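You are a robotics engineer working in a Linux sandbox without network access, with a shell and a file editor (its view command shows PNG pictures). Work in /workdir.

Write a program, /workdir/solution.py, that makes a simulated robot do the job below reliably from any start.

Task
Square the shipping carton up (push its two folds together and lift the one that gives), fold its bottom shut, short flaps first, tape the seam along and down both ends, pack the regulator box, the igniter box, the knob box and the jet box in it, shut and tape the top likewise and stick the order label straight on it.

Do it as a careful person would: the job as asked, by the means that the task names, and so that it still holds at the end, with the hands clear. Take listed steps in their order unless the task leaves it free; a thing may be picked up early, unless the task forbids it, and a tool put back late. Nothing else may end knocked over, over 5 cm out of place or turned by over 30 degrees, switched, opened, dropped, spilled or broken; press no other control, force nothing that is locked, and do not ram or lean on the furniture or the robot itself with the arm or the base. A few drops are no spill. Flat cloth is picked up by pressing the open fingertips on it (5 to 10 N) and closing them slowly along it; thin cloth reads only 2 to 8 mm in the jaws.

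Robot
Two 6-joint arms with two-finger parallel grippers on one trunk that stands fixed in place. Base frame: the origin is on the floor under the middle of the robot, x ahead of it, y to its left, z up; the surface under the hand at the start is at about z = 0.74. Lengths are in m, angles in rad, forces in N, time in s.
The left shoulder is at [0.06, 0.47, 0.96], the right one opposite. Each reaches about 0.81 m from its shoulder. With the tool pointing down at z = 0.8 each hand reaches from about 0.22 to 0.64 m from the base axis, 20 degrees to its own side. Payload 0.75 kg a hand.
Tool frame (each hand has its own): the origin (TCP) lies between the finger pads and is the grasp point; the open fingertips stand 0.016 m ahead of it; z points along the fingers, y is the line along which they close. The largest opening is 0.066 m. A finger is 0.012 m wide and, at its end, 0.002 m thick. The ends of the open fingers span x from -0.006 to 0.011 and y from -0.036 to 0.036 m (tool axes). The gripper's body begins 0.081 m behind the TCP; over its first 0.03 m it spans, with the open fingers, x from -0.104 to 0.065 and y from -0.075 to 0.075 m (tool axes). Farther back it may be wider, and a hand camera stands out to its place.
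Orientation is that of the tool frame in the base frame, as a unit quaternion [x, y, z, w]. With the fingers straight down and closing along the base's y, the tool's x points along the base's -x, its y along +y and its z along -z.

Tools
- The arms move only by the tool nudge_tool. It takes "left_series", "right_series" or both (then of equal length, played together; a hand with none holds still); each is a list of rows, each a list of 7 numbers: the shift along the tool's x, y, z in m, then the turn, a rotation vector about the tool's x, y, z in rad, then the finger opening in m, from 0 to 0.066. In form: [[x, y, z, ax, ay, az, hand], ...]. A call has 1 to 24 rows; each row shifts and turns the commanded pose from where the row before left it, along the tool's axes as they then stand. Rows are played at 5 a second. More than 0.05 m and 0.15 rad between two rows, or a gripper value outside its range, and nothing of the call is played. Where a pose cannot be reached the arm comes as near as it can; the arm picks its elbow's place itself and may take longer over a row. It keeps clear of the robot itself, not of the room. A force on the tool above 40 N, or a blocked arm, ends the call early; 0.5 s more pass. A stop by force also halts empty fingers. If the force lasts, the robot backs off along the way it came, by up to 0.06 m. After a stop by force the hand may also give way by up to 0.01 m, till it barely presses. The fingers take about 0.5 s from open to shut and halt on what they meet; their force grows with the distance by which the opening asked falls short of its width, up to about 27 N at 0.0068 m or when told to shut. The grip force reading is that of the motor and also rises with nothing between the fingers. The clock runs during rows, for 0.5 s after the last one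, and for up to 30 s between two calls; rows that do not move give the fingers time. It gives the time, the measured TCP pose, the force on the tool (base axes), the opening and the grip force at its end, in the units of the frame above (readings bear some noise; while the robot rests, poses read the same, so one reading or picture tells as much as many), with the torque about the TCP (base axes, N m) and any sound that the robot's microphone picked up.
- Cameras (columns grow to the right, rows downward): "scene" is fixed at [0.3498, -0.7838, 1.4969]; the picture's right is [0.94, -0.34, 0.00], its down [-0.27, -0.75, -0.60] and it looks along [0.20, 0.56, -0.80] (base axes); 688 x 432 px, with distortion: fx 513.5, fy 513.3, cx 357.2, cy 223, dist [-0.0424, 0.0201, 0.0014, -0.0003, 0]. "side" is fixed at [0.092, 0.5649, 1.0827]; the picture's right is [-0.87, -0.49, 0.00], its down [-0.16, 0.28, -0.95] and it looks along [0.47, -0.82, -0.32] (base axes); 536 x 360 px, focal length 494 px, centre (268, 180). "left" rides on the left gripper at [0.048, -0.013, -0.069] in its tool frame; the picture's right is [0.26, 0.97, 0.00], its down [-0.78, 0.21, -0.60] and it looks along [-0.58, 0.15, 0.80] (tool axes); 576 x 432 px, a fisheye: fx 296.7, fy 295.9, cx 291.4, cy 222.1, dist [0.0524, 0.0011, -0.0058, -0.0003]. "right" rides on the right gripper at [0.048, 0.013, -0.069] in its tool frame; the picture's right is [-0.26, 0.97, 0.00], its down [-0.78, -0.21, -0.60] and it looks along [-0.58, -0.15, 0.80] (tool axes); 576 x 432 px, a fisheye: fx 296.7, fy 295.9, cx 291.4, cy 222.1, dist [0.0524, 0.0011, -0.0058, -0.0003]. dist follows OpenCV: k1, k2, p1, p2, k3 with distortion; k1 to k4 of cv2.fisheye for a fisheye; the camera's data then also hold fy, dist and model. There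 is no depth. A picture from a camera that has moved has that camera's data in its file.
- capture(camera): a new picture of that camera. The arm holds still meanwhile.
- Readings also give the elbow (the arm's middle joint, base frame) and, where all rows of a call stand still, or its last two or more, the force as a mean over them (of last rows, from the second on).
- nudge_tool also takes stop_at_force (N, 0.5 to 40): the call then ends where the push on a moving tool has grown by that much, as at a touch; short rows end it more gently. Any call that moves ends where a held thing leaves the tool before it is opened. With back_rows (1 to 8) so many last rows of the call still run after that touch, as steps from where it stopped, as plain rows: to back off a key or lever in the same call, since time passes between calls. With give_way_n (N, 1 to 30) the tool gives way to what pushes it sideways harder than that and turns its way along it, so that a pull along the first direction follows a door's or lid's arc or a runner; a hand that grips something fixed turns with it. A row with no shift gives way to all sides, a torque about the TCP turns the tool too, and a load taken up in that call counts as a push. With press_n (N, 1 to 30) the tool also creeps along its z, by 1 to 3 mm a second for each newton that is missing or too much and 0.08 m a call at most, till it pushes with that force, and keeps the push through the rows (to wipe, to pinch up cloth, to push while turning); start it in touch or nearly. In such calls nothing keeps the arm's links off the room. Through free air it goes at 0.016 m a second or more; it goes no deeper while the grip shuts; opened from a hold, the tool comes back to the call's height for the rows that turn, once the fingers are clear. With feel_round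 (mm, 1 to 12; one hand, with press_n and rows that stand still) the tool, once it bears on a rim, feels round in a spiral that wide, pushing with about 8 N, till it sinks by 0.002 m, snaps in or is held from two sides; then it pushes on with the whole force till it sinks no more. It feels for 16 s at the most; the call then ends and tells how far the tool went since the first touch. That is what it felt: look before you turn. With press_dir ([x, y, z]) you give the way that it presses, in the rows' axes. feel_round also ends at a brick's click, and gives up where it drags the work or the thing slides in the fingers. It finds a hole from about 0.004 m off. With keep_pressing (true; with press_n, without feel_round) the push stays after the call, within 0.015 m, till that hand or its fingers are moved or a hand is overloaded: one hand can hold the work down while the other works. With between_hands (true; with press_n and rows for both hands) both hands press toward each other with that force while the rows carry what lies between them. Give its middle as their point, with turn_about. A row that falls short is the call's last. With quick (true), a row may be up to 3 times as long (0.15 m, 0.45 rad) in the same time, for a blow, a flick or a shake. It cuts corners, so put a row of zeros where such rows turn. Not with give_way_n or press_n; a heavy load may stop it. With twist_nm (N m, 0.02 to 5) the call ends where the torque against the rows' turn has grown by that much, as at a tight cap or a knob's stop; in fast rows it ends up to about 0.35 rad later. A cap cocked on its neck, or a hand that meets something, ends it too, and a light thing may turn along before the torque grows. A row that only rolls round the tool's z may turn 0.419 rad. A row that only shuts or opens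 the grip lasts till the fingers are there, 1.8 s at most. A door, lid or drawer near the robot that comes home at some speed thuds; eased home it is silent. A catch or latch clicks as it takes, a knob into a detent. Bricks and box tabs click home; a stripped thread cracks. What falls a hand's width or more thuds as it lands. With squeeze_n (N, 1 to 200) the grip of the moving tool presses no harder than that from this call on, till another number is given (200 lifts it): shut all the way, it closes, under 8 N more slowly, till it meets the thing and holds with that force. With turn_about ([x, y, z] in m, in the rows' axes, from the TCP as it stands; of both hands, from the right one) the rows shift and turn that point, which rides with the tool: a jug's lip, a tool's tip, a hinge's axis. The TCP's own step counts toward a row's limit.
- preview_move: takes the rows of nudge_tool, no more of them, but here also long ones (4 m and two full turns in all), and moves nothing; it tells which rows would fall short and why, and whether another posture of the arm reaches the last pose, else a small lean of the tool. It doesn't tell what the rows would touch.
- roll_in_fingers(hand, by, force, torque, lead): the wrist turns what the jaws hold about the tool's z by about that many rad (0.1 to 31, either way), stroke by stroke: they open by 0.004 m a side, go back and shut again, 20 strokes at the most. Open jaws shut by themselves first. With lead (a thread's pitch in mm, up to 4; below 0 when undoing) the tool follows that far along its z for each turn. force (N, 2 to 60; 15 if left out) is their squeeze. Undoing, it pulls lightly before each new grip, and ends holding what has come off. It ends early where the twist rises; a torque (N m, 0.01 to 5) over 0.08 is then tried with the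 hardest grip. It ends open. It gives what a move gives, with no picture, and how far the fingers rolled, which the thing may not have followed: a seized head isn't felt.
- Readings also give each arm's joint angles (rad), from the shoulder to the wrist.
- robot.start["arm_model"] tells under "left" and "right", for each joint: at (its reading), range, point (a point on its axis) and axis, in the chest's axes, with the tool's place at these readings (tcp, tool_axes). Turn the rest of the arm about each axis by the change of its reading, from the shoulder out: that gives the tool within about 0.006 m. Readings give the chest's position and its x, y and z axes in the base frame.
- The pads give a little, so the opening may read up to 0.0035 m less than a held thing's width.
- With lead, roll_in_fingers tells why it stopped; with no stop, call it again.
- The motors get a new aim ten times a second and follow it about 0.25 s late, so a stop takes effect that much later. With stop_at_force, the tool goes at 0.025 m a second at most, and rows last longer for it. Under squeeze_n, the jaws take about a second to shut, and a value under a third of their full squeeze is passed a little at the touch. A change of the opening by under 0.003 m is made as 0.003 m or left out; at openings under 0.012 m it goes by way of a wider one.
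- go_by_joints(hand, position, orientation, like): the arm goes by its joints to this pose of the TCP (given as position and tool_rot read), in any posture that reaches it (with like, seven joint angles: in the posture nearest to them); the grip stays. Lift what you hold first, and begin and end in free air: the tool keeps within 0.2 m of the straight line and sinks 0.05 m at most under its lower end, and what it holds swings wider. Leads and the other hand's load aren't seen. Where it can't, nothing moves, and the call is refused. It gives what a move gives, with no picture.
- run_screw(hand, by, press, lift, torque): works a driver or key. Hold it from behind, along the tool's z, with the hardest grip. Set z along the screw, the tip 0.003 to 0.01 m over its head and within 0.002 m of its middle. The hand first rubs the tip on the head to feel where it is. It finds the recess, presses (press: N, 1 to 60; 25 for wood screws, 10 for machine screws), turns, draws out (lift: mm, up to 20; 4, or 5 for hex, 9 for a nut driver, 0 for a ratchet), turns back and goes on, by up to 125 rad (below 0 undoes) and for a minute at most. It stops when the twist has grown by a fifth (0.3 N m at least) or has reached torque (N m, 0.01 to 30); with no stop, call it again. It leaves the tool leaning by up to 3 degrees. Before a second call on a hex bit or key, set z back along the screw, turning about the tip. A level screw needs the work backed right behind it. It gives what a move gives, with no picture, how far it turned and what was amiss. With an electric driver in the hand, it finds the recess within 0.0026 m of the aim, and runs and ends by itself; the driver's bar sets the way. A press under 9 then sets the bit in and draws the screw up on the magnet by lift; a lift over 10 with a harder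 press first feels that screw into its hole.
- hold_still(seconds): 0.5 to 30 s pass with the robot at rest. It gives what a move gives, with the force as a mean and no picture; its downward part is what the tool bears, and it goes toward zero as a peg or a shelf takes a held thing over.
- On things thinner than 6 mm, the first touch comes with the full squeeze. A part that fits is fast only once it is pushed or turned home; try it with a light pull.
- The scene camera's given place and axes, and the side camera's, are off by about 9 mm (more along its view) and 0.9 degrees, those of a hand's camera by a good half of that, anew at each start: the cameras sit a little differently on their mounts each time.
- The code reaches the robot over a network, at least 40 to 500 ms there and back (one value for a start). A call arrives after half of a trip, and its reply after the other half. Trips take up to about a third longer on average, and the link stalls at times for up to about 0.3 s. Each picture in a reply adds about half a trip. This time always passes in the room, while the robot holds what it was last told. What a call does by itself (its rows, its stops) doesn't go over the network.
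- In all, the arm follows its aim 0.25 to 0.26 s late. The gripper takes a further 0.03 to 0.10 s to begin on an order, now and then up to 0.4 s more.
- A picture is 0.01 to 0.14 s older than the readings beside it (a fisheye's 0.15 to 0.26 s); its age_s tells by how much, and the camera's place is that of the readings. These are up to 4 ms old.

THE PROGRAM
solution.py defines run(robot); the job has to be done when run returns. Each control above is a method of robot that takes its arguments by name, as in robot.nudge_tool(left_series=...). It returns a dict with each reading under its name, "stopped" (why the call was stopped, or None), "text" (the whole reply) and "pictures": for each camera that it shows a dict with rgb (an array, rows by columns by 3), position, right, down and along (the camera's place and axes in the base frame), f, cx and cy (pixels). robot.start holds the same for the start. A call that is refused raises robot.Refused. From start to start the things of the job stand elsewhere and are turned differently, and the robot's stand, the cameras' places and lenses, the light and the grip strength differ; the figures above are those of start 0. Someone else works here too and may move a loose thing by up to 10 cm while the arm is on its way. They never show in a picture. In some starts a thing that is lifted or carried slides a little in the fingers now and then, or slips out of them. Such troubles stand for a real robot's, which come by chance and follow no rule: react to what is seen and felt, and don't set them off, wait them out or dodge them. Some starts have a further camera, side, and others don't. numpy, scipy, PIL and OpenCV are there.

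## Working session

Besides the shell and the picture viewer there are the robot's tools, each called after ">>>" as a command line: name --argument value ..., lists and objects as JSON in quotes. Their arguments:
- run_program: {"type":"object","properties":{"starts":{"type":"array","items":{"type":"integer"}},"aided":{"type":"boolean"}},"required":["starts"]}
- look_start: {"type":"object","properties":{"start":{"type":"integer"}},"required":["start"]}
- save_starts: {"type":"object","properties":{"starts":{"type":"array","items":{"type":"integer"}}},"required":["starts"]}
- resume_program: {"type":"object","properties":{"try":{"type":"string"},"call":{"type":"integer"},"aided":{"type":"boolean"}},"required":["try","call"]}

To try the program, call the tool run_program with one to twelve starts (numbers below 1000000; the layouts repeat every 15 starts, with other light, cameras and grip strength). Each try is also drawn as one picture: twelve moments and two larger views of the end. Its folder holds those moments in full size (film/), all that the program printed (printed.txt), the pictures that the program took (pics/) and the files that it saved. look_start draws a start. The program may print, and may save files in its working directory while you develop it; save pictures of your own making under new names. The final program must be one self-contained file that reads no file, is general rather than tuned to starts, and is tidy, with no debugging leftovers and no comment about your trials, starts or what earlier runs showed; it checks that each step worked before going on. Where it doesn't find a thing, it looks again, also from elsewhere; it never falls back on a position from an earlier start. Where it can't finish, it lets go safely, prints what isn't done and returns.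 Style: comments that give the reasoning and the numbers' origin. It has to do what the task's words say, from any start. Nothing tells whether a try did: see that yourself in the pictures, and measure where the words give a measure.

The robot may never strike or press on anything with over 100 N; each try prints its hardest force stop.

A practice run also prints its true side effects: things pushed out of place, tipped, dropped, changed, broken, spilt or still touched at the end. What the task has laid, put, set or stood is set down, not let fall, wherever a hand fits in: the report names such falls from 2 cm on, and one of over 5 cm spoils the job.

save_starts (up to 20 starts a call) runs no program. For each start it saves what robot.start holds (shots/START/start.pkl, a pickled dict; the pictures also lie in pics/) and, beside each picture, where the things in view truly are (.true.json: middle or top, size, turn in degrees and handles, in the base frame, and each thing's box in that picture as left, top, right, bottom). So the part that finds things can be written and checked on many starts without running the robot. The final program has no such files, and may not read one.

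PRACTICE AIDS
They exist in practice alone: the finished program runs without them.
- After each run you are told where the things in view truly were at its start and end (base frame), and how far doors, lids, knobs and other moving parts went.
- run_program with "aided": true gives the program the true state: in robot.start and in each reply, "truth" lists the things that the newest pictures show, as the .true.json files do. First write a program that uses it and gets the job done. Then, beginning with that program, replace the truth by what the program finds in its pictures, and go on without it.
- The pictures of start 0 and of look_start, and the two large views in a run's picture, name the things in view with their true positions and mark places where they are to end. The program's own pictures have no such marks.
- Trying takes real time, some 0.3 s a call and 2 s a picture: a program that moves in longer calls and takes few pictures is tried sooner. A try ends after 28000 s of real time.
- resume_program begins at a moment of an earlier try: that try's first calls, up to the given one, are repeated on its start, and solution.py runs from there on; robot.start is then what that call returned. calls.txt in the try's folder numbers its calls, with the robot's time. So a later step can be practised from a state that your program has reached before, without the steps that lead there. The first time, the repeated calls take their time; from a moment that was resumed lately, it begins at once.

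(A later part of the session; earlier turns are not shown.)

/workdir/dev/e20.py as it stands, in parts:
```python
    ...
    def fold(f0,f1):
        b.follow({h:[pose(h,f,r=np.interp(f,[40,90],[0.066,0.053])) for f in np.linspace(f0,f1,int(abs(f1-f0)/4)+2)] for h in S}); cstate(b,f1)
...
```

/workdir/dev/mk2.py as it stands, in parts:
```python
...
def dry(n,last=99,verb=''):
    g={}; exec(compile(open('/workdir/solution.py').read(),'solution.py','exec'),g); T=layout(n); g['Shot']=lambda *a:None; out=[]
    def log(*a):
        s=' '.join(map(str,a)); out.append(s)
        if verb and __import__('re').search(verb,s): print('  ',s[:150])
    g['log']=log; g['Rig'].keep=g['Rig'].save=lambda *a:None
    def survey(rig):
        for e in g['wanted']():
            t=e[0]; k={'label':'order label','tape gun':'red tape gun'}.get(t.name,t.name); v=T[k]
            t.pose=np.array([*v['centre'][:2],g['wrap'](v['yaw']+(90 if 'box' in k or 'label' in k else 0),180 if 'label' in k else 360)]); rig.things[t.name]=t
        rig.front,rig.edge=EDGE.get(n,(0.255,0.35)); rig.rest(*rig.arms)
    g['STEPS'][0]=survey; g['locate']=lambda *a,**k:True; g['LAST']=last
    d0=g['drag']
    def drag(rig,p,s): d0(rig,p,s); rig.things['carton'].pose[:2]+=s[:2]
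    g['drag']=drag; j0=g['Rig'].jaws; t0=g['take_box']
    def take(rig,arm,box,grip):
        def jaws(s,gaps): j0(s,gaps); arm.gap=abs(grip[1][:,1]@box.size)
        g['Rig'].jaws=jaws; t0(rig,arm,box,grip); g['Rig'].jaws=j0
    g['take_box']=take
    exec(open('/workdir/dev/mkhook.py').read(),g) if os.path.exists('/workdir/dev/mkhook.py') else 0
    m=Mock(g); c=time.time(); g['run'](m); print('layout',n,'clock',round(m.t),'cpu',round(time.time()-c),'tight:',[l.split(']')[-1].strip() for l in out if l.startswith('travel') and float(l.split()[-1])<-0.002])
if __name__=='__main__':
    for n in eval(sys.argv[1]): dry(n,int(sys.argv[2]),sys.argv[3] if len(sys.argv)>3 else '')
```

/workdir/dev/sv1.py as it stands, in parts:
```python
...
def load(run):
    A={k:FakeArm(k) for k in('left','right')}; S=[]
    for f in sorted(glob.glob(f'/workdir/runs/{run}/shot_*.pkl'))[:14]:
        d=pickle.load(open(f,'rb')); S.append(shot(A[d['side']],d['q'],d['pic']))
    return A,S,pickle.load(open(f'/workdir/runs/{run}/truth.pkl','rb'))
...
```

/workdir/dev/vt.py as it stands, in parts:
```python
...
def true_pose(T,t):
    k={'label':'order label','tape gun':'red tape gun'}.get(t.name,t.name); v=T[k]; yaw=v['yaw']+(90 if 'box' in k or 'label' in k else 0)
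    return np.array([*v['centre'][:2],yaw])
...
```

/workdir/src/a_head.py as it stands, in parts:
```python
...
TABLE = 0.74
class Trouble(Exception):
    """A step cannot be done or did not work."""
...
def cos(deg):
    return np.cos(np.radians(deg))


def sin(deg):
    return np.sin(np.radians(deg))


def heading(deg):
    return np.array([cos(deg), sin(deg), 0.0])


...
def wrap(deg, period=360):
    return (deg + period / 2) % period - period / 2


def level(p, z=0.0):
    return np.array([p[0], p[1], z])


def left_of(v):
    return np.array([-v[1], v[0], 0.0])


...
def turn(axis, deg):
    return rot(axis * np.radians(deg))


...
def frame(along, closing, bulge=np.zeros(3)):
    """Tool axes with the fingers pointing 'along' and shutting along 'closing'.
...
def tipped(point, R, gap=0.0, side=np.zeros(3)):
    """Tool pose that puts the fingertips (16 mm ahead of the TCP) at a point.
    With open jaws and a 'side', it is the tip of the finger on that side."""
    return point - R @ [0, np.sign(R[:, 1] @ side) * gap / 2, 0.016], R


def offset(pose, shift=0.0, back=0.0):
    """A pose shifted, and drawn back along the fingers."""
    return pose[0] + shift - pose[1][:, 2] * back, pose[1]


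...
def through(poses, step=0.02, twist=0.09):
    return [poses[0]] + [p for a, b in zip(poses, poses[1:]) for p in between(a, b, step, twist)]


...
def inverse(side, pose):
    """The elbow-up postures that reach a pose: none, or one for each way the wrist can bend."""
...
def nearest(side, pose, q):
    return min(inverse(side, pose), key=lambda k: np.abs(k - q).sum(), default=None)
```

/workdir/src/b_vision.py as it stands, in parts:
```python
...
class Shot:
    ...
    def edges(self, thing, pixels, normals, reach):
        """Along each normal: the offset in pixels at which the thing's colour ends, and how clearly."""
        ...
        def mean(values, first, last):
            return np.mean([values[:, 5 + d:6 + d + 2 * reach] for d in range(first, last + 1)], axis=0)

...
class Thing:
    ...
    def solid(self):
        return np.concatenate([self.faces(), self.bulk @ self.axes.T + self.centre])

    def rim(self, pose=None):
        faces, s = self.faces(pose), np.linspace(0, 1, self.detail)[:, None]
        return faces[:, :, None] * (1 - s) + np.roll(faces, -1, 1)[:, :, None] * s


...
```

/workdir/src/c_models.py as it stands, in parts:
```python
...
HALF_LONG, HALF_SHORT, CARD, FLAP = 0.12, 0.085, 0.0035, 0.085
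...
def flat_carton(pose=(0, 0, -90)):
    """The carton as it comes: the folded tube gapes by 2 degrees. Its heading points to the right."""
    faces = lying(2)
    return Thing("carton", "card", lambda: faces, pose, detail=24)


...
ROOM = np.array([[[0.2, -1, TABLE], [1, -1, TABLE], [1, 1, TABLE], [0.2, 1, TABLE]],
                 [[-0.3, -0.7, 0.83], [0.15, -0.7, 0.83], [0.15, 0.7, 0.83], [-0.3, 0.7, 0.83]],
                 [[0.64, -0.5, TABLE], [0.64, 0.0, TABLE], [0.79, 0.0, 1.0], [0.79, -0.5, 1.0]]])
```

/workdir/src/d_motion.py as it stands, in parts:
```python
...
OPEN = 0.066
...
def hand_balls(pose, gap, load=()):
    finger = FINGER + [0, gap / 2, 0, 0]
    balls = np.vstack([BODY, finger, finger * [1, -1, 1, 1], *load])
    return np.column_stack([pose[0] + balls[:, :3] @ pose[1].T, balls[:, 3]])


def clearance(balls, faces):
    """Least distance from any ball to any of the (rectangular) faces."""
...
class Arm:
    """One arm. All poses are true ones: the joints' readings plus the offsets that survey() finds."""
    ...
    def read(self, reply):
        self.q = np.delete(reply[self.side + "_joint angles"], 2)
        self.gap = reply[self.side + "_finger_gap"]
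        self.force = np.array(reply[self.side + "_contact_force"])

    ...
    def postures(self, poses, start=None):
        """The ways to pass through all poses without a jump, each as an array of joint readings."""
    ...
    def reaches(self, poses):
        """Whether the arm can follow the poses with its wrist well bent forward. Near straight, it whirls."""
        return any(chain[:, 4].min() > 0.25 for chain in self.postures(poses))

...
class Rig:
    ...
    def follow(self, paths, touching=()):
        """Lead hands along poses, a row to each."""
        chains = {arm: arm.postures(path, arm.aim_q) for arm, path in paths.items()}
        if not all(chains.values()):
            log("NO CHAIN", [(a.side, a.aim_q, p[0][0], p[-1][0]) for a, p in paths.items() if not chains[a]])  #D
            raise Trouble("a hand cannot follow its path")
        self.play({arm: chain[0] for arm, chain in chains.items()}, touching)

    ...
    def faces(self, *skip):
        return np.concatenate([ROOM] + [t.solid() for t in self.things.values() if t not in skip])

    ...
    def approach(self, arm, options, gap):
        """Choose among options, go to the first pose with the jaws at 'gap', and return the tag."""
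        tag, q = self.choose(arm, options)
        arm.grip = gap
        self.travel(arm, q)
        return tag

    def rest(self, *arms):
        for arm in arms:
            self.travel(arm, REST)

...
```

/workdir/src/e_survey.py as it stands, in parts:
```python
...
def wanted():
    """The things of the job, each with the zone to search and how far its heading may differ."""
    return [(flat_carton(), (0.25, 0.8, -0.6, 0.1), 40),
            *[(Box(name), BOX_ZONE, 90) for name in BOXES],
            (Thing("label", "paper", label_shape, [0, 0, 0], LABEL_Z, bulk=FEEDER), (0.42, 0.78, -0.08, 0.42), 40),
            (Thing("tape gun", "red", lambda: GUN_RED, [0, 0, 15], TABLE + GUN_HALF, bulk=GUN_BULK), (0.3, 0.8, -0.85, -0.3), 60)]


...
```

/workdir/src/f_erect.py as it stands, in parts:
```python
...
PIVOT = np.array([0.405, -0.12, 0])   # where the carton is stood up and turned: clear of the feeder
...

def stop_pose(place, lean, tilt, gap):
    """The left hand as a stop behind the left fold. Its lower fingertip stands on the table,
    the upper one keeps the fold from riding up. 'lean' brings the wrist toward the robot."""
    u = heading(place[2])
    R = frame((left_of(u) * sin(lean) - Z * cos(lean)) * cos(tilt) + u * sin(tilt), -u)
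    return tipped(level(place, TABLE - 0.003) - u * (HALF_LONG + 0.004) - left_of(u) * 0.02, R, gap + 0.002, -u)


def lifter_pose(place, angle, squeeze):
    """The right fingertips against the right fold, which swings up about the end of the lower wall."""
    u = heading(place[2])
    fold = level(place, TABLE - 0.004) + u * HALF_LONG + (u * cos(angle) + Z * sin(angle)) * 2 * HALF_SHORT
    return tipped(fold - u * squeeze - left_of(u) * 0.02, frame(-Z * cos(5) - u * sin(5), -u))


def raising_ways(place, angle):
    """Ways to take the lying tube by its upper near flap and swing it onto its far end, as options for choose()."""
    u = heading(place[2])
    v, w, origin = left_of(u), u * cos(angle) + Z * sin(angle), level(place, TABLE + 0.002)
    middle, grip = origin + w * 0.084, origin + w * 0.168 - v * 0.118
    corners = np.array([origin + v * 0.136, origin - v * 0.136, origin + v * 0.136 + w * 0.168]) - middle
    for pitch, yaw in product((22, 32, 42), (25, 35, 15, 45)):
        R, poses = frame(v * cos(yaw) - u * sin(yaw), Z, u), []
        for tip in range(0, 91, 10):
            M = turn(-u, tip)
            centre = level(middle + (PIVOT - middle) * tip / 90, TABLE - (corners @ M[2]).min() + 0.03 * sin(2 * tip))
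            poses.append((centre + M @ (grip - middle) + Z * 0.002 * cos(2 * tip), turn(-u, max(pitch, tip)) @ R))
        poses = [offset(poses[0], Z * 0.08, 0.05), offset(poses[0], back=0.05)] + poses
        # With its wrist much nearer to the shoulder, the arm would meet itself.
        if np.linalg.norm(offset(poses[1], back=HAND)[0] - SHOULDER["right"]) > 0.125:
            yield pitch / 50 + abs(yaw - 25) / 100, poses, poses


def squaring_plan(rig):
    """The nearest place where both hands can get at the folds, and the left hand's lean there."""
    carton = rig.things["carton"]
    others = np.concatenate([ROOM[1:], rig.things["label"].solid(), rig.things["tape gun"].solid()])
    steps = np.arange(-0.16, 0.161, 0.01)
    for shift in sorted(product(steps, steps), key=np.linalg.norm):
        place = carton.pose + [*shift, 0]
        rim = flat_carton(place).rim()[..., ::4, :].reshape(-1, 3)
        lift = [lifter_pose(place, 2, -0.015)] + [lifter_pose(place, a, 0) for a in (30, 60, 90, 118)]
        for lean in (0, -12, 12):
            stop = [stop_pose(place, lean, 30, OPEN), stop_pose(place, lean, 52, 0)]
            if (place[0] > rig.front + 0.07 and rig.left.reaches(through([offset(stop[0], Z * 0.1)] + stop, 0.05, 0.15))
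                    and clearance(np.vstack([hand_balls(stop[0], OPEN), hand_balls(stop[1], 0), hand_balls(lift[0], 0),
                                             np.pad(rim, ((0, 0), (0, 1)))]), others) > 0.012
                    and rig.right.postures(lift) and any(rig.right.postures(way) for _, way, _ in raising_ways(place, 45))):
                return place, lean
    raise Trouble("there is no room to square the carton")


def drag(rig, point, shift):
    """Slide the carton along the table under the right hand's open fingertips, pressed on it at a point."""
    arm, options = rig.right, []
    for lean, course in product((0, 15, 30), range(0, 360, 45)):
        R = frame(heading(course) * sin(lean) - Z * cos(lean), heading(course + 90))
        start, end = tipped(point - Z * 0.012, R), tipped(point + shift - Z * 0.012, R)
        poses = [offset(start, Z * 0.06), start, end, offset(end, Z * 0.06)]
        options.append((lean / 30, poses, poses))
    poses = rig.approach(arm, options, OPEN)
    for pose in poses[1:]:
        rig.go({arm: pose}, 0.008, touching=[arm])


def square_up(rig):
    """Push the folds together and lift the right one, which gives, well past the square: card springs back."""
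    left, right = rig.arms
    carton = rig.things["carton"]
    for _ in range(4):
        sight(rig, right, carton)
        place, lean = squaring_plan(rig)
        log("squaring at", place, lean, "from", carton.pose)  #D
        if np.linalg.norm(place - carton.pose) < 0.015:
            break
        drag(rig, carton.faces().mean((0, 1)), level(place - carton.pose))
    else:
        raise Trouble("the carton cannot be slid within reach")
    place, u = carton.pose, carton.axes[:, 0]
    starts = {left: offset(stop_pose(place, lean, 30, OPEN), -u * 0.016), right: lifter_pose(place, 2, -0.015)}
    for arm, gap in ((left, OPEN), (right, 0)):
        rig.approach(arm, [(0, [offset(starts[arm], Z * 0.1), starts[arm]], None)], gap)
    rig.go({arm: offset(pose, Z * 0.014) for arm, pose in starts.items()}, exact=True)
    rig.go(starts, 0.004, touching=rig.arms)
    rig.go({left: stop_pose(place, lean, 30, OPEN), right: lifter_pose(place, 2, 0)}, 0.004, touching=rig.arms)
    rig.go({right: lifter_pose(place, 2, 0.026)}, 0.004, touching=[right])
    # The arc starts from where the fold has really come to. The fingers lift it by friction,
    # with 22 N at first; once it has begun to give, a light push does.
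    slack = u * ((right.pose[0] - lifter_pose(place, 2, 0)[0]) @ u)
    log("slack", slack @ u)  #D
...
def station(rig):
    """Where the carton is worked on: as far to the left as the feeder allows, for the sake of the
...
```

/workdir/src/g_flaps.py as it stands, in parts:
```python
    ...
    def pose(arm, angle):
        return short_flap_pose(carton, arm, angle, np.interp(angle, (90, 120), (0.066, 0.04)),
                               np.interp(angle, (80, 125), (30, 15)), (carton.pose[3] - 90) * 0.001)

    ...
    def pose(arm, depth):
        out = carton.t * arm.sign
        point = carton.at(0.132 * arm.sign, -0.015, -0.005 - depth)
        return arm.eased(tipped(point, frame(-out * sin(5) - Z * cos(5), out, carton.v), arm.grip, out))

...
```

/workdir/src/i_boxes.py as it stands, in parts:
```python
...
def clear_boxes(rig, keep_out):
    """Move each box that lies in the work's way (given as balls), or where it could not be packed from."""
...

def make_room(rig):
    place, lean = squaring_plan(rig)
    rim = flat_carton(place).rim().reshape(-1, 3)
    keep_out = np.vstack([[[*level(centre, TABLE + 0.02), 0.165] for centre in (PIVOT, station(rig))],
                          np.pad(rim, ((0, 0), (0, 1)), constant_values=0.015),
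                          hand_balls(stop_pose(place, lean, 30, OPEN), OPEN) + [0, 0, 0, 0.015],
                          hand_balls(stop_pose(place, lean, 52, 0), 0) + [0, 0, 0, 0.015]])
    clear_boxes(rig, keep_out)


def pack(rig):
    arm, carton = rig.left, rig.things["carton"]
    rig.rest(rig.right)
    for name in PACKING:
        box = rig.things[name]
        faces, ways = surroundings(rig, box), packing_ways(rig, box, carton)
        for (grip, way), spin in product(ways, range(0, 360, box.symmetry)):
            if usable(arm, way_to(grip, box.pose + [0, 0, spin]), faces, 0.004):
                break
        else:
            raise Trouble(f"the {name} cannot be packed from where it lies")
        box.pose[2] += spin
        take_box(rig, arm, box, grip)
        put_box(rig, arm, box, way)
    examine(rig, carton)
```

```bash
cd /workdir && cat > /tmp/t2.py <<'E'
exec(open('/workdir/dev/vt.py').read())
import pickle
TT=pickle.load(open('/workdir/dev/truths.pk','rb')); EDGE=json.load(open('/workdir/dev/edges.json'))
L,R_=Arm('left'),Arm('right')
for n in eval(sys.argv[1]):
  T=TT[n]; th={}
  for e in wanted():
    t=e[0]; t.pose=true_pose(T,t); t.pose[2]=wrap(t.pose[2],180) if t.name=='label' else t.pose[2]; th[t.name]=t
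  others = np.concatenate([ROOM[1:], th["label"].solid(), th["tape gun"].solid()])
  c=th['carton']; print(n,c.pose,th['label'].pose,th['tape gun'].pose,EDGE[str(n)])
  for x in np.arange(0.34,0.56,0.02):
    row=''
    for y in np.arange(0.0,-0.32,-0.02):
      place=np.array([x,y,c.pose[2]]); rim = flat_carton(place).rim()[..., ::4, :].reshape(-1, 3)
      lift = [lifter_pose(place, 2, -0.015)] + [lifter_pose(place, a, 0) for a in (30, 60, 90, 118)]
      s=''
      for lean in (0,12,24):
        stop = [stop_pose(place, lean, 30, OPEN), stop_pose(place, lean, 52, 0)]
        P=through([offset(stop[0], Z * 0.1)] + stop, 0.05, 0.15)
        s+=('L' if not L.postures(P) else 's' if not L.reaches(P) else 'c' if clearance(np.vstack([hand_balls(stop[0], OPEN), hand_balls(stop[1], 0), hand_balls(lift[0], 0),np.pad(rim, ((0, 0), (0, 1)))]), others) < 0.012 else '.')
      s+='R' if not R_.postures(lift) else '.'
      s+='U' if not any(R_.postures(through(way,0.03,0.15)) for _, way, _ in raising_ways(place, 45)) else '.'
      row+=s+' '
    print(f'{x:.2f}',row)
E
python3 /tmp/t2.py '[0,13,1,6]'
```

```text
0 [  0.57   -0.259 -93.   ] [ 0.542  0.068 -2.   ] [ 0.621 -0.69  28.   ] [0.304, 0.26400000000000007]
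0.34 .ss.. .ss.. .ss.. .ss.U .LL.U .LL.U .Ls.U .Ls.U .ss.U .ss.U .Ls.U ..s.U ..s.U L.L.U LLL.U LLL.U 
0.36 csL.. csL.. csL.U css.U css.U ccL.U ..s.U ..s.U ..s.U ..L.U ..L.U ..L.U ..L.U L.L.U LLL.U LLL.U 
0.38 ccL.. ccL.U ccL.U ccL.U ccL.U ccs.U c.s.U c.s.U c.L.U c.L.U c.L.U ..L.U L.L.U LLL.U LLL.U LLL.. 
0.40 ccL.U ccL.U ccL.U ccL.U ccL.U ccL.U ccL.U ccL.U ccL.U ccL.U ccL.U L.L.U L.L.U LLL.U LLL.U LLL.. 
0.42 ccs.U ccL.U ccL.U ccs.U ccL.U ccL.U ccL.U ccL.U ccL.U ccL.U ccL.U LcL.U LLL.U LLL.U LLL.. LLL.. 
0.44 ccs.U ccs.U ccs.U ccL.U ccL.U ccL.. ccL.. ccL.. ccL.U ccL.U LcL.U LcL.U LLs.. LLL.. LLL.. LLL.. 
0.46 ccs.U ccs.U ccs.U ccs.U ccL.. ccL.. ccL.. ccL.. ccs.. Lcs.. Lcc.. LLc.. LLL.. LLL.. LLL.. LLL.. 
0.48 ccs.U ccs.U ccs.U ccs.. ccL.. ccL.. ccs.. ccs.. Lcc.. Lcc.. LLc.. LLL.. LLL.. LLL.. LLL.. LLL.. 
0.50 ccsRU ccs.. ccs.. ccs.. ccc.. ccc.. ccc.. Lcc.. Lcc.. LLc.. LLc.. LLL.. LLL.. LLL.. LLL.. LLL.. 
0.52 cccR. cccR. ccc.. ccc.. ccc.. ccc.. Lcc.. Lcc.. LLc.. LLc.. LLL.. LLL.. LLL.. LLL.. LLL.. LLL.. 
0.54 cccR. cccR. cccR. ccc.. ccc.. Lcc.. Lcc.. LLc.. LLc.. LLL.. LLL.. LLL.. LLL.. LLL.. LLL.. LLL.. 
0.56 cccR. cccR. cccR. LccR. LccR. Lcc.. LLc.. LLc.. LLL.. LLL.. LLL.. LLL.. LLL.. LLL.. LLL.. LLL.. 
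13 [   0.497   -0.247 -107.   ] [ 0.575  0.039 -8.   ] [  0.476  -0.621 -11.   ] [0.25599999999999995, 0.2760000000000001]
0.34 ....U ....U ..s.U ..s.U ..s.U ..s.U ..s.U ..s.U ..s.U ..s.U ....U ....U L...U LL..U LL..U LLL.U 
0.36 ....U ....U ....U ..s.U ccs.U ..s.U c.s.U c.s.U c...U c...U c...U L...U L...U LL..U LLL.U LLL.U 
0.38 ccc.U ccc.U ccc.U ccc.U ccs.U ccs.U cc..U cc..U cc..U cc..U Lc..U L...U LL..U LL..U LLL.U LLL.U 
0.40 ccc.U ccc.U ccc.U ccc.U ccc.U ccc.U cc..U cc..U cc..U Lcc.U Lcc.U LL..U LL..U LLL.U LLL.U LLL.U 
0.42 ccc.U ccc.U ccc.U ccc.U ccc.U ccc.U ccc.U ccc.U Lcc.U Lcc.U Lcc.U LLc.U LLL.U LLL.U LLL.U LLL.U 
0.44 ccc.U ccc.U ccc.U ccc.U ccc.U ccc.U ccc.U Lcc.U Lcc.U Lcc.U LLc.U LLL.U LLL.U LLL.U LLL.U LLL.U 
0.46 ccc.U ccc.U ccc.U ccc.U ccc.U ccc.U Lcc.U Lcc.U Lcc.U LLc.U LLL.U LLL.U LLL.U LLL.U LLL.U LLL.U 
0.48 ccc.U ccc.U ccc.U ccc.U ccc.U Lcc.U Lcc.U LLc.U LLc.U LLL.U LLL.U LLL.U LLL.U LLL.U LLL.U LLL.U 
0.50 cccRU ccc.U ccc.U Lcc.U Lcc.U Lcc.U LLc.U LLc.U LLL.U LLL.. LLL.U LLL.U LLL.U LLL.U LLL.U LLL.U 
0.52 LccRU LccRU Lcc.U Lcc.U LLc.U LLc.U LLL.U LLL.U LLL.. LLL.. LLL.U LLL.U LLL.U LLL.. LLL.. LLL.. 
0.54 LccRU LLcRU LLcRU LLc.U LLL.U LLL.U LLL.U LLL.. LLL.. LLL.. LLL.U LLL.U LLL.. LLL.. LLL.. LLL.. 
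0.56 LLcRU LLcRU LLLRU LLLRU LLL.U LLL.U LLL.. LLL.. LLL.. LLL.U LLL.U LLL.U LLL.. LLL.. LLL.. LLL.. 
1 [  0.404  -0.049 -91.   ] [ 0.567  0.304 -9.   ] [ 0.528 -0.421 20.   ] [0.26399999999999996, 0.46800000000000025]
0.34 .ss.. .ss.U .sL.U .LL.U .LL.U .LL.U .LL.U .LL.U cLL.U cLL.U cLs.U cLs.U css.U LLs.U LLL.U LLL.U 
0.36 .ss.U .ss.U .ss.U .Ls.U cLL.U cLL.U cLs.U css.U css.U cLs.U cLs.U ccs.U ccs.U LcL.U LLL.U LLL.. 
0.38 .sL.U .sL.U .ss.U css.U ccL.U ccs.U ccs.U ccs.U ccs.U ccL.U ccL.U ccL.U LcL.U LLL.U LLL.U LLL.. 
0.40 ..L.U ..L.U ..L.U ccL.U ccL.U ccs.U ccs.U ccs.U ccL.U ccL.U ccL.U ccL.U LcL.U LLL.U LLL.. LLL.. 
0.42 ..L.U ..L.U ..L.U ccL.U ccL.. ccL.. ccL.U ccL.U ccL.U ccL.U ccL.U LcL.U LLL.U LLL.. LLL.. LLL.. 
0.44 c.s.U ..L.U ccs.U ccL.. ccL.. ccL.. ccL.. ccL.. ccL.. ccL.. LcL.. LcL.. LLs.. LLL.. LLL.. LLL.. 
0.46 ccs.U ..s.U ccs.. ccL.. ccL.. ccL.. ccL.. ccL.. ccL.. LcL.. LcL.. LLs.. LLL.. LLL.. LLL.. LLL.. 
0.48 ccs.U ..s.. ccs.. ccL.. ccL.. ccL.. ccL.. ccs.. Lcs.. Lcc.. LLc.. LLL.. LLL.. LLL.. LLL.. LLL.. 
0.50 ccsR. ccs.. ccs.. ccs.. ccL.. ccs.. ccs.. Lcc.. Lcc.. LLc.. LLc.. LLL.. LLL.. LLL.. LLL.. LLL.. 
0.52 ccsR. ccsR. ccs.. ccc.. ccc.. ccc.. Lcc.. Lcc.. Lcc.. LLc.. LLL.. LLL.. LLL.. LLL.. LLL.. LLL.. 
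0.54 cccR. cccR. cccR. ccc.. ccc.. Lcc.. Lcc.. Lcc.. LLc.. LLL.. LLL.. LLL.. LLL.. LLL.. LLL.. LLL.. 
0.56 cccR. cccR. cccR. cccR. LccR. Lcc.. LLc.. LLc.. LLL.. LLL.. LLL.. LLL.. LLL.. LLL.. LLL.. LLL.. 
6 [  0.428  -0.135 -68.   ] [ 0.603  0.1   -6.   ] [ 0.541 -0.524  7.   ] [0.26399999999999996, 0.36400000000000016]
0.34 LLs.. LLs.. LLs.. sLs.. sLs.. LLs.. LLs.. sLs.. sLs.. sLs.. sLs.. LLs.. sLs.. sLL.. LLL.. LLL.. 
0.36 LLs.. LLs.. LLs.. LLs.. LLs.. LLs.. LLs.. sLs.. sLs.. sLs.. sLs.. sLs.. sLs.. LLL.. LLL.. LLL.. 
0.38 LLs.. LLs.. LLs.. LLs.. LLs.. LLs.. LLs.. LLs.. sLs.. LLs.. LLs.. sLs.. sLs.. LLL.. LLL.. LLL.. 
0.40 LLs.. LLs.. LLs.. LLs.. LLs.. LLs.. LLs.. LLs.. LLs.. LLs.. LLs.. sLs.. sLL.. LLL.. LLL.. LLL.. 
0.42 Lss.. Lss.. Lss.. LLs.. LLs.. LLs.. LLs.. LLs.. LLs.. LLs.. LLs.. LLs.. LLL.. LLL.. LLL.. LLL.. 
0.44 Lss.. LsL.. LsL.. Lss.. LLs.. LLs.. Lss.. Lss.. LLs.. LLs.. LLs.. LLL.. LLL.. LLL.. LLL.. LLL.. 
0.46 csL.. csL.. ssL.. LsL.. Lss.. LsL.. LsL.. LsL.. LLL.. LLs.. LsL.. LLL.. LLL.. LLL.. LLL.. LLL.. 
0.48 csLR. csL.. cLL.. cLL.. LsL.. LsL.. LsL.. LsL.. LsL.. LsL.. LsL.. LLL.. LLL.. LLL.. LLL.. LLL.. 
0.50 cLLR. cLLR. cLL.. cLL.. cLL.. csL.. csL.. sLL.. LLL.. LsL.. LLL.. LLL.. LLL.. LLL.. LLL.. LLL.. 
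0.52 cLLR. cLLR. cLLR. cLLR. cLL.. cLL.. cLL.. cLL.. LLL.. LsL.. LLL.. LLL.. LLL.. LLL.. LLL.. LLL.. 
0.54 cLLR. cLLR. cLLR. cLLR. cLLR. cLL.. cLL.. cLL.. LLL.. LLL.. LLL.. LLL.. LLL.. LLL.. LLLR. LLLR. 
0.56 cLLR. cLLR. cLLR. cLLR. cLLR. cLLR. cLLR. LLLR. LLLR. LLLR. LLLR. LLLR. LLLR. LLLR. LLLR. LLLR. 
```

```bash
cd /workdir && cat > /tmp/t3.py <<'E'
exec(open('/workdir/dev/vt.py').read())
L,R_=Arm('left'),Arm('right')
for place in ((0.38,-0.2,-93),(0.44,-0.17,-84),(0.44,-0.17,-107)):
  print(place)
  for c,way,_ in list(raising_ways(np.array(place),45))[:5:2]:
    P=through(way,0.03,0.15); print(' cost',c)
    for q in inverse('right',P[0])[:1]:
      for p in P[::3]:
        k=nearest('right',p,q); print('    ',p[0],k if k is None else k.round(2)); q=q if k is None else k
E
python3 /tmp/t3.py | head -90; ls runs | tail -70 | tr '\n' ' '; grep -n "def run" -A28 dev/e9.py | head -60
```

```text
(0.38, -0.2, -93)
(0.44, -0.17, -84)
 cost 0.64
     [ 0.306 -0.339  0.954] [-0.18 -0.26  2.87  1.84  1.1  -0.76]
     [ 0.306 -0.339  0.874] [-0.18  0.32  2.88  2.05  1.33 -1.35]
     [ 0.339 -0.294  0.887] [ 0.13  0.24  2.78  2.32  1.22 -1.2 ]
     [ 0.353 -0.273  0.959] [ 0.23 -0.13  2.7   2.24  0.9  -0.84]
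     [ 0.374 -0.252  1.011] [ 0.3  -0.26  2.45  1.7   0.63 -0.02]
     [ 0.399 -0.231  1.04 ] [ 0.33 -0.19  2.16  1.15  0.7   0.74]
     [ 0.427 -0.209  1.041] [ 0.34 -0.01  1.89  0.92  0.89  1.15]
     [ 0.454 -0.187  1.019] [0.35 0.21 1.64 0.84 1.08 1.41]
 cost 0.84
     [ 0.304 -0.325  0.971] [ 0.38 -0.66  2.72  0.91  0.29  0.87]
     [ 0.304 -0.325  0.891] [ 0.38 -0.31  2.88  2.51  0.39 -0.79]
     [ 0.339 -0.294  0.887] [ 0.47 -0.14  2.74  2.73  0.4  -0.95]
     [ 0.353 -0.273  0.959] [ 0.53 -0.34  2.56  1.54  0.11  0.31]
     [ 0.374 -0.252  1.011] [ 0.56 -0.35  2.37  0.38  0.22  1.5 ]
     [ 0.408 -0.223  1.042] [ 0.54 -0.18  2.    0.29  0.62  1.69]
     [ 0.436 -0.202  1.037] [0.5  0.04 1.69 0.34 0.95 1.76]
     [ 0.462 -0.18   1.006] [0.48 0.31 1.4  0.4  1.21 1.82]
 cost 0.94
     [ 0.301 -0.317  0.973] [ 0.7  -0.65  2.68 -0.63  0.32  2.57]
     [ 0.301 -0.317  0.893] [ 0.7  -0.34  2.84  0.73 -0.28  1.25]
     [ 0.339 -0.294  0.887] [ 0.66 -0.15  2.71  0.54 -0.31  1.41]
     [ 0.353 -0.273  0.959] [ 0.7  -0.33  2.52  2.04 -0.21 -0.09]
     [ 0.374 -0.252  1.011] [ 0.71 -0.33  2.32  2.55 -0.35 -0.61]
     [ 0.408 -0.223  1.042] [ 0.65 -0.16  1.95  3.04 -0.7  -1.06]
     [ 0.436 -0.202  1.037] [ 0.59  0.07  1.62 -3.05 -1.02 -1.16]
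     [ 0.462 -0.18   1.006] [ 0.54  0.35  1.31 -2.93 -1.3  -1.18]
(0.44, -0.17, -107)
 cost 0.44
     [ 0.246 -0.257  0.958] [ 1.57 -0.19  2.69 -1.49  1.19 -2.09]
     [ 0.246 -0.257  0.878] [ 1.57  0.22  2.73 -1.67  1.2  -1.61]
     [ 0.297 -0.245  0.887] [ 1.31  0.19  2.66 -1.89  1.12 -1.69]
     [ 0.315 -0.233  0.959] [ 1.24 -0.09  2.57 -1.75  1.   -2.1 ]
     [ 0.339 -0.224  1.011] [ 1.08 -0.27  2.37 -1.32  0.73 -2.65]
     [ 0.366 -0.215  1.04 ] [ 0.88 -0.26  2.12 -0.66  0.67  2.99]
     [ 0.396 -0.208  1.041] [ 0.71 -0.13  1.9  -0.14  0.77  2.55]
     [ 0.426 -0.2    1.019] [0.57 0.05 1.72 0.19 0.94 2.32]
 cost 0.54
     [ 0.246 -0.248  0.959] [ 1.57 -0.08  2.54 -1.32  1.3  -2.18]
     [ 0.246 -0.248  0.879] [ 1.57  0.25  2.58 -1.43  1.22 -1.8 ]
     [ 0.297 -0.245  0.887] [ 1.35  0.23  2.55 -1.62  1.15 -1.86]
     [ 0.315 -0.233  0.959] [ 1.29 -0.01  2.45 -1.52  1.12 -2.23]
     [ 0.339 -0.224  1.011] [ 1.14 -0.18  2.25 -1.18  0.94 -2.73]
     [ 0.366 -0.215  1.04 ] [ 0.95 -0.17  2.01 -0.7   0.9   3.05]
     [ 0.396 -0.208  1.041] [ 0.77 -0.05  1.78 -0.28  0.98  2.69]
     [ 0.426 -0.2    1.019] [0.63 0.12 1.58 0.02 1.12 2.46]
 cost 0.74
     [ 0.251 -0.266  0.962] [ 1.39 -0.47  2.79 -1.6   0.86 -2.17]
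     [ 0.251 -0.266  0.882] [ 1.39  0.01  2.88 -2.02  1.   -1.48]
     [ 0.297 -0.245  0.887] [ 1.14  0.04  2.76 -2.23  0.89 -1.52]
     [ 0.315 -0.233  0.959] [ 1.08 -0.25  2.64 -1.92  0.66 -2.02]
     [ 0.339 -0.224  1.011] [ 0.98 -0.34  2.46 -1.52  0.48 -2.52]
     [ 0.366 -0.215  1.04 ] [ 0.8  -0.32  2.22 -0.53  0.41  2.83]
     [ 0.396 -0.208  1.041] [ 0.63 -0.19  2.02  0.12  0.58  2.28]
     [ 0.426 -0.2    1.019] [0.51 0.   1.84 0.43 0.79 2.09]
008_start8 009_start8 010_start8 011_start8 012_start8 013_start8 014_start8 015_start8 016_start8 017_start8 018_start8 019_start8 020_start8 021_start8 022_start8 023_start8 024_start8 025_start8 026_start8 027_start8 028_start8 029_start8 030_start8 031_start8 032_start8 033_start8 034_start8 035_start8 036_start8 037_start8 038_start8 039_start8 040_start8 041_start8 042_start8 043_start8 044_start8 045_start8 046_start8 047_start8 048_start8 049_start8 050_start8 051_start8 052_start8 053_start8 054_start8 055_start8 056_start8 057_start8 058_start8 059_start8 060_start20 060_start3 060_start8 061_start0 061_start1 061_start2 061_start3 061_start4 061_start5 061_start6 061_start7 062_start10 062_start11 062_start12 062_start13 062_start14 062_start8 062_start9 1:def run(robot):
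2-    b=Bot(robot); L,R=b.L,b.R; L.grip=0; R.grip=0.05
3-    O,u,v,n,th=cpose(b); log(O,u,v,n,th); a=np.radians(th); w=u*np.cos(a)+n*np.sin(a)
4-    b.shift(L,-u*0.02+Z*0.12); b.shift(L,-u*0.15+Z*0.1); b.shift(R,Z*0.14+u*0.05)
5-    P=O+w*0.168-v*0.118; C=O+w*0.084; best=None
6-    pit=np.radians(22)
7-    for yaw in (25,35,15):
8-      for s in (1,-1):
9-        k=np.radians(yaw); R0=frame(v*np.cos(k)-u*np.sin(k),s*n)
10-        def pose(f,lift=0.03):
11-            M=rot(-u*np.radians(f)); c=C.copy(); c[:2]+=(np.array([0.41,-0.12])-C[:2])*f/90
12-            low=min((M@(q-C))[2] for q in (O+v*0.136,O-v*0.136,O+v*0.136+w*0.168))
13-            c[2]=0.742-low+lift*np.sin(np.radians(2*f))
14-            return c+M@(P-C),rot(-u*max(pit,np.radians(f)))@R0
15-        path=[pose(f) for f in np.arange(0,90.1,3)]; R1=path[0][1]
16-        pre=[(P-R1[:,2]*0.05+Z*0.1,R1),(P-R1[:,2]*0.05,R1)]
17-        ch=chain('right',pre+path); log(yaw,s,R0[:,0],[(c[0].round(1),c[-1].round(1)) for c in ch])
18-        if ch and best is None: best=(ch[0],pre,path)
19-    ch,pre,path=best
20-    b.joints(R,*pre[0],like=ch[0]); b.go({R:pre[1]},fix=1); b.go({R:path[0]},step=0.01,fix=1); cstate(b); b.jaws({R:0.015}); R.grip=0; b.snap('scene')
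21-    for i in range(0,30,6):
22-        b.follow({R:path[i+1:i+7]}); cstate(b)
23-        if i==12: b.snap('scene')
24-    b.snap('scene'); b.save('a'); b.jaws({R:0.03}); cstate(b); b.go({R:(R.dp-R.dR[:,2]*0.07,R.dR)}); b.snap('scene'); cstate(b); log(cpose(b)); b.save('b')
```

```bash
cd /workdir && python3 - <<'E'
s=open('src/f_erect.py').read()
a=s.index("def stop_pose"); b=s.index("def lifter_pose")
s=s[:a]+'''def stop_pose(place, lean, tilt, gap):
    """The left hand as a stop behind the left fold. Its lower fingertip stands on the table,
    the upper one keeps the fold from riding up. 'lean' brings the wrist toward the robot."""
    u = heading(place[2])
    R = frame((left_of(u) * sin(lean) - Z * cos(lean)) * cos(tilt) + u * sin(tilt), -u)
    return tipped(level(place, TABLE - 0.003) - u * (HALF_LONG + 0.004) - left_of(u) * 0.02, R, gap + 0.002, -u)


'''+s[b:]
a=s.index("def squaring_plan"); b=s.index("def drag")
s=s[:a]+'''def squaring_lean(rig, place):
    """The left hand's lean for squaring the carton at a place, or None if the hands cannot work there."""
    others = np.concatenate([ROOM[1:], rig.things["label"].solid(), rig.things["tape gun"].solid()])
    rim = np.pad(flat_carton(place).rim()[..., ::4, :].reshape(-1, 3), ((0, 0), (0, 1)))
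    lift = [lifter_pose(place, 2, -0.015)] + [lifter_pose(place, a, 0) for a in (30, 60, 90, 118)]
    for lean in (0, -12, 12):
        stop = [stop_pose(place, lean, 30, OPEN), stop_pose(place, lean, 52, 0)]
        balls = np.vstack([hand_balls(stop[0], OPEN), hand_balls(stop[1], 0), hand_balls(lift[0], 0), rim])
        if (place[0] > rig.front + 0.06 and clearance(balls, others) > 0.008
                and rig.left.reaches(through([offset(stop[0], Z * 0.06)] + stop, 0.05, 0.15)) and rig.right.postures(lift)
                and any(rig.right.postures(through(way, 0.05, 0.2)) for _, way, _ in raising_ways(place, 45))):
            return lean
    return None


def squaring_place(rig):
    """Where the carton lies, if it can be squared there; else the nearest place that leaves room for a miss."""
    now = rig.things["carton"].pose
    places = np.array(list(product(np.arange(0.37, 0.5, 0.015), np.arange(-0.25, 0, 0.015), (now[2], -76, -84, -92))))
    misses = np.vstack([np.zeros(3), np.diag([0.008, 0.008, 2]), -np.diag([0.008, 0.008, 2])])
    if squaring_lean(rig, now) is not None:
        return now
    for place in sorted(places, key=lambda p: np.linalg.norm((p - now) * [1, 1, 0.003])):
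        if all(squaring_lean(rig, place + miss) is not None for miss in misses):
            return place
    raise Trouble("there is no room to square the carton")


'''+s[b:]
a=s.index("def drag"); b=s.index("def square_up")
s=s[:a]+'''def drag(rig, carton, point, goal):
    """Slide and turn the carton to a goal under the right hand's open fingertips, pressed on it at a point."""
    arm, options, M = rig.right, [], turn(Z, goal[2] - carton.pose[2])
    for lean, course in product((0, 15, 30), range(0, 360, 45)):
        start = tipped(point - Z * 0.012, frame(heading(course) * sin(lean) - Z * cos(lean), heading(course + 90)))
        end = level(goal) + M @ (start[0] - level(carton.pose)), M @ start[1]
        poses = [offset(start, Z * 0.06), start, end, offset(end, Z * 0.06)]
        options.append((lean / 30, poses, poses))
    poses = rig.approach(arm, options, OPEN)
    rig.follow({arm: through(poses, 0.008, 0.03)}, [arm])
    carton.pose[:3] = goal


'''+s[b:]
a=s.index("        place, lean = squaring_plan(rig)"); b=s.index("    else:\n        raise Trouble(\"the carton cannot be slid")
s=s[:a]+'''        lean = squaring_lean(rig, carton.pose)
        log("squaring at", carton.pose, lean)  #D
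        if lean is not None:
            break
        drag(rig, carton, carton.faces().mean((0, 1)), squaring_place(rig))
'''+s[b:]
s=s.replace("[offset(starts[arm], Z * 0.1), starts[arm]]","[offset(starts[arm], Z * 0.06), starts[arm]]")
s=s.replace("product((22, 32, 42), (25, 35, 15, 45))","product((22, 32), (25, 35, 15, 45, 55))")
open('src/f_erect.py','w').write(s)
s=open('src/i_boxes.py').read()
a=s.index("def make_room"); b=s.index("def pack(")
s=s[:a]+'''def make_room(rig):
    place = squaring_place(rig)
    lean = squaring_lean(rig, place)
    rims = [flat_carton(pose).rim()[..., ::2, :] for pose in np.linspace(rig.things["carton"].pose, place, 4)]
    keep_out = np.vstack([[[*level(centre, TABLE + 0.02), 0.165] for centre in (PIVOT, station(rig))],
                          np.pad(np.reshape(rims, (-1, 3)), ((0, 0), (0, 1)), constant_values=0.015),
                          hand_balls(stop_pose(place, lean, 30, OPEN), OPEN) + [0, 0, 0, 0.015],
                          hand_balls(stop_pose(place, lean, 52, 0), 0) + [0, 0, 0, 0.015]])
    clear_boxes(rig, keep_out)


'''+s[b:]
open('src/i_boxes.py','w').write(s)
s=open('dev/mk2.py').read()
s=s.replace('''    d0=g['drag']
    def drag(rig,p,s): d0(rig,p,s); rig.things['carton'].pose[:2]+=s[:2]
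    g['drag']=drag; j0''','''    j0''')
s=s.replace("    g['take_box']=take\n","""    g['take_box']=take
    if os.environ.get('NOBOX'): g['clear_boxes']=lambda rig,k:[rig.things.pop(n) for n in g['BOXES']]; g['STEPS'][g['STEPS'].index(g['pack'])]=lambda rig:rig.rest(rig.right)
    c0=g['Rig'].choose
    def choose(s,arm,options):
        options=list(options)
        try: return c0(s,arm,options)
        except g['Trouble']:
            for o in options[:1]:
                q=None
                for p in g['through'](o[1],0.05,0.2):
                    c=g['inverse'](arm.side,p); q=None if not c else c[0] if q is None else g['nearest'](arm.side,p,q)
                    if os.environ.get('WHY'): print('     ',p[0],round(np.linalg.norm(p[0]-p[1][:,2]*g['HAND']-g['SHOULDER'][arm.side]),3),q if q is None else q.round(2))
            raise
    g['Rig'].choose=choose
""")
open('dev/mk2.py','w').write(s)
E
dev/cfg None 99; time NOBOX=1 python3 dev/mk2.py 'range(15)' 99 'squaring at|label |NO CH'; NOBOX=1 WHY=1 python3 dev/mk2.py '[6,3,8]' 99 ''
```

```text
   squaring at [  0.57   -0.259 -93.   ] None
   squaring at [  0.415  -0.205 -76.   ] -12
   label (-60, -1)
layout 0 clock 820 cpu 6 tight: []
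   squaring at [  0.404  -0.049 -91.   ] 0
Not done from 'stick_label' on: the right hand cannot reach
layout 1 clock 710 cpu 3 tight: []
   squaring at [  0.454  -0.184 -90.   ] None
   squaring at [  0.445  -0.175 -84.   ] 12
Not done from 'stick_label' on: the right hand cannot reach
layout 2 clock 719 cpu 3 tight: []
   squaring at [  0.454  -0.134 -90.   ] None
   squaring at [  0.445  -0.145 -90.   ] 12
Not done from 'stick_label' on: the right hand cannot reach
layout 3 clock 719 cpu 3 tight: []
   squaring at [  0.504  -0.134 -90.   ] None
   squaring at [  0.475  -0.13  -90.   ] 12
Not done from 'fold_long_flaps' on: the right hand cannot reach
layout 4 clock 528 cpu 3 tight: []
   squaring at [  0.454  -0.184 -90.   ] None
   squaring at [  0.445  -0.175 -84.   ] 12
Not done from 'stick_label' on: the right hand cannot reach
layout 5 clock 719 cpu 3 tight: []
   squaring at [  0.428  -0.135 -68.   ] None
   squaring at [  0.415  -0.13  -76.   ] 0
Not done from 'tape_seam' on: the right hand cannot reach
layout 6 clock 239 cpu 1 tight: []
   squaring at [  0.454  -0.084 -90.   ] None
   squaring at [  0.445  -0.1   -90.   ] 12
Not done from 'stick_label' on: the right hand cannot reach
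layout 7 clock 720 cpu 3 tight: []
   squaring at [  0.439  -0.166 -84.   ] 0
Not done from 'fold_long_flaps' on: the right hand cannot reach
layout 8 clock 518 cpu 2 tight: []
   squaring at [  0.454  -0.134 -90.   ] None
   squaring at [  0.445  -0.145 -90.   ] 12
Not done from 'stick_label' on: the right hand cannot reach
layout 9 clock 719 cpu 3 tight: []
   squaring at [  0.448  -0.143 -92.   ] None
   squaring at [  0.445  -0.13  -92.   ] 0
Not done from 'tape_seam' on: the right hand cannot reach
layout 10 clock 239 cpu 1 tight: []
   squaring at [  0.419  -0.263 -84.   ] None
   squaring at [  0.4   -0.22 -84.  ] 0
Not done from 'stick_label' on: the right hand cannot reach
layout 11 clock 721 cpu 4 tight: []
   squaring at [  0.383  -0.103 -81.   ] 0
Not done from 'tape_seam' on: the right hand cannot reach
layout 12 clock 229 cpu 1 tight: []
   squaring at [   0.497   -0.247 -107.   ] None
   squaring at [  0.445  -0.19  -84.   ] 12
Not done from 'tape_seam' on: the right hand cannot reach
layout 13 clock 244 cpu 3 tight: []
   squaring at [  0.428  -0.145 -71.   ] None
   squaring at [  0.4    -0.115 -84.   ] 0
Not done from 'stick_label' on: the right hand cannot reach
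layout 14 clock 719 cpu 5 tight: []
      [ 0.503 -0.545  0.885] 0.353 [-0.26  0.18  2.1   0.66  0.36  2.19]
      [ 0.503 -0.545  0.845] 0.345 [-0.26  0.28  2.13  0.95  0.27  1.88]
      [ 0.503 -0.545  0.805] 0.341 [-0.26  0.39  2.14  1.42  0.22  1.41]
      [ 0.503 -0.545  0.765] 0.343 [-0.26  0.51  2.14  1.92  0.23  0.89]
      [ 0.496 -0.542  0.79 ] 0.347 [-0.25  0.42  2.12  1.03  0.21  1.8 ]
      [ 0.489 -0.54   0.806] 0.355 [-0.23  0.37  2.09  0.49  0.31  2.35]
      [ 0.481 -0.537  0.822] 0.365 [-0.21  0.33  2.04  0.26  0.45  2.59]
      [ 0.474 -0.535  0.838] 0.376 [-0.19  0.3   2.    0.14  0.6   2.72]
      [ 0.467 -0.532  0.852] 0.388 [-0.18  0.28  1.95  0.08  0.75  2.79]
      [ 0.459 -0.53   0.866] 0.401 [-0.16  0.27  1.89  0.03  0.89  2.84]
      [ 0.452 -0.527  0.879] 0.414 [-0.15  0.27  1.83  0.    1.03  2.87]
      [ 0.445 -0.525  0.891] 0.426 [-0.13  0.28  1.78 -0.02  1.16  2.9 ]
      [ 0.437 -0.522  0.902] 0.437 [-0.12  0.3   1.73 -0.04  1.29  2.92]
      [ 0.43  -0.52   0.912] 0.448 [-0.1   0.31  1.67 -0.06  1.41  2.93]
      [ 0.43  -0.52   0.912] 0.448 [-0.1   0.31  1.67 -0.06  1.41  2.93]
      [ 0.43  -0.52   0.931] 0.453 [-0.09  0.28  1.65 -0.09  1.45  2.82]
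      [ 0.43  -0.52   0.951] 0.457 [-0.07  0.26  1.63 -0.11  1.5   2.71]
      [ 0.43  -0.52   0.957] 0.457 [-0.06  0.24  1.63 -0.14  1.5   2.6 ]
      [ 0.43  -0.52   0.964] 0.456 [-0.05  0.22  1.63 -0.17  1.5   2.48]
      [ 0.43  -0.52   0.964] 0.452 [-0.03  0.21  1.65 -0.19  1.47  2.37]
      [ 0.43  -0.52   0.964] 0.448 [-0.02  0.19  1.67 -0.21  1.44  2.26]
      [ 0.43  -0.52   0.964] 0.443 [-0.01  0.17  1.7  -0.23  1.41  2.15]
      [ 0.43  -0.52   0.964] 0.437 [-0.01  0.15  1.72 -0.25  1.38  2.04]
      [ 0.43  -0.52   0.964] 0.432 [-0.    0.13  1.75 -0.26  1.34  1.92]
      [ 0.43  -0.52   0.964] 0.426 [ 0.    0.11  1.78 -0.27  1.3   1.8 ]
      [ 0.43  -0.52   0.964] 0.42 [ 0.    0.09  1.81 -0.28  1.26  1.68]
      [ 0.43  -0.52   0.964] 0.414 [ 0.    0.07  1.83 -0.28  1.22  1.56]
      [ 0.43  -0.52   0.964] 0.408 [ 0.    0.05  1.86 -0.28  1.18  1.43]
      [ 0.43  -0.52   0.965] 0.403 [-0.    0.03  1.88 -0.27  1.14  1.31]
      [ 0.43  -0.52   0.969] 0.394 [ 0.01 -0.01  1.92 -0.31  1.09  1.21]
      [ 0.43  -0.52   0.973] 0.385 [ 0.02 -0.04  1.96 -0.34  1.04  1.11]
      [ 0.43  -0.52   0.976] 0.375 [ 0.02 -0.08  2.   -0.35  0.97  1.  ]
      [ 0.43 -0.52  0.98] 0.364 [ 0.01 -0.12  2.05 -0.36  0.9   0.88]
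      [ 0.43  -0.52   0.983] 0.353 [-0.01 -0.16  2.1  -0.34  0.82  0.73]
      [ 0.43  -0.52   0.986] 0.342 [-0.03 -0.2   2.14 -0.29  0.73  0.57]
      [ 0.43  -0.52   0.988] 0.331 [-0.07 -0.24  2.18 -0.2   0.65  0.35]
      [ 0.43 -0.52  0.99] 0.323 [-0.12 -0.26  2.21 -0.05  0.58  0.08]
      [ 0.43  -0.52   0.991] 0.316 [-0.18 -0.28  2.24  0.18  0.53 -0.27]
      [ 0.43  -0.52   0.993] 0.311 [-0.25 -0.28  2.26  0.44  0.54 -0.66]
      [ 0.43  -0.52   0.994] 0.31 [-0.33 -0.27  2.26  0.69  0.59 -1.02]
      [ 0.43  -0.52   0.994] 0.311 [-0.4  -0.24  2.26  0.86  0.69 -1.32]
      [ 0.43  -0.52   0.994] 0.317 [-0.46 -0.19  2.24  0.98  0.81 -1.55]
      [ 0.43  -0.52   0.994] 0.325 [-0.51 -0.14  2.21  1.04  0.93 -1.72]
      [ 0.43  -0.52   0.994] 0.336 [-0.56 -0.07  2.16  1.06  1.06 -1.86]
      [ 0.43  -0.52   0.993] 0.35 [-0.58 -0.    2.1   1.07  1.19 -1.97]
      [ 0.453 -0.482  0.999] 0.361 [-0.45  0.02  2.06  1.09  1.14 -1.83]
      [ 0.476 -0.445  1.004] 0.376 [-0.33  0.05  2.    1.1   1.09 -1.69]
      [ 0.499 -0.407  1.01 ] 0.395 [-0.21  0.1   1.92  1.11  1.05 -1.55]
      [ 0.523 -0.369  1.016] 0.417 [-0.11  0.16  1.82  1.11  1.02 -1.41]
      [ 0.546 -0.332  1.021] 0.443 [-0.03  0.24  1.7   1.11  1.01 -1.27]
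      [ 0.569 -0.294  1.027] 0.471 [ 0.05  0.33  1.56  1.1   1.   -1.13]
      [ 0.592 -0.256  1.033] 0.501 [ 0.12  0.43  1.39  1.08  1.   -0.98]
      [ 0.615 -0.219  1.038] 0.532 [ 0.18  0.54  1.19  1.06  1.02 -0.83]
Not done from 'tape_seam' on: the right hand cannot reach
layout 6 clock 239 cpu 1 tight: []
      [ 0.429 -0.085  1.   ] 0.498 [0.73 0.32 1.41 0.23 0.98 2.88]
      [ 0.433 -0.072  0.965] 0.494 [0.75 0.39 1.43 0.24 0.89 2.88]
      [ 0.438 -0.059  0.93 ] 0.494 [0.76 0.46 1.43 0.25 0.82 2.87]
      [ 0.442 -0.047  0.895] 0.496 [0.78 0.54 1.42 0.26 0.75 2.86]
      [ 0.446 -0.034  0.86 ] 0.501 [0.79 0.63 1.39 0.27 0.69 2.85]
      [ 0.412 -0.005  0.86 ] 0.5 [0.88 0.63 1.4  0.21 0.66 2.98]
      [0.377 0.024 0.86 ] 0.502 [ 0.97  0.63  1.38 -2.99 -0.66 -0.03]
Not done from 'stick_label' on: the right hand cannot reach
layout 3 clock 719 cpu 3 tight: []
      [ 0.414 -0.155  0.992] 0.542 [ 0.45  0.59  1.12  0.72  1.76 -1.97]
      [ 0.414 -0.155  0.962] 0.533 [ 0.45  0.61  1.18  0.71  1.69 -2.03]
      [ 0.414 -0.155  0.932] 0.526 [ 0.45  0.64  1.23  0.7   1.63 -2.08]
      [ 0.439 -0.125  0.917] 0.558 [ 0.48  0.8   0.99  0.72  1.68 -2.01]
      [ 0.439 -0.125  0.88 ] 0.553 [ 0.48  0.85  1.04  0.71  1.61 -2.07]
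      [ 0.439 -0.125  0.843] 0.55 [ 0.48  0.9   1.06  0.71  1.55 -2.12]
      [ 0.449 -0.119  0.848] 0.596 [ 0.51  1.15  0.56  0.66  1.9  -1.95]
      [ 0.458 -0.114  0.853] 0.638 None
      [ 0.453 -0.095  0.872] 0.614 None
      [ 0.448 -0.076  0.89 ] 0.588 [ 0.55  1.01  0.69  0.74  1.72 -1.89]
      [ 0.442 -0.057  0.909] 0.56 [ 0.57  0.83  0.98  0.81  1.45 -1.95]
      [ 0.45  -0.047  0.879] 0.568 [ 0.57  0.92  0.91  0.81  1.43 -1.97]
      [ 0.449 -0.049  0.851] 0.564 [ 0.57  0.95  0.95  0.82  1.38 -2.02]
Not done from 'fold_long_flaps' on: the right hand cannot reach
layout 8 clock 518 cpu 2 tight: []
real	0m44.341s
user	0m43.708s
sys	0m0.779s
```

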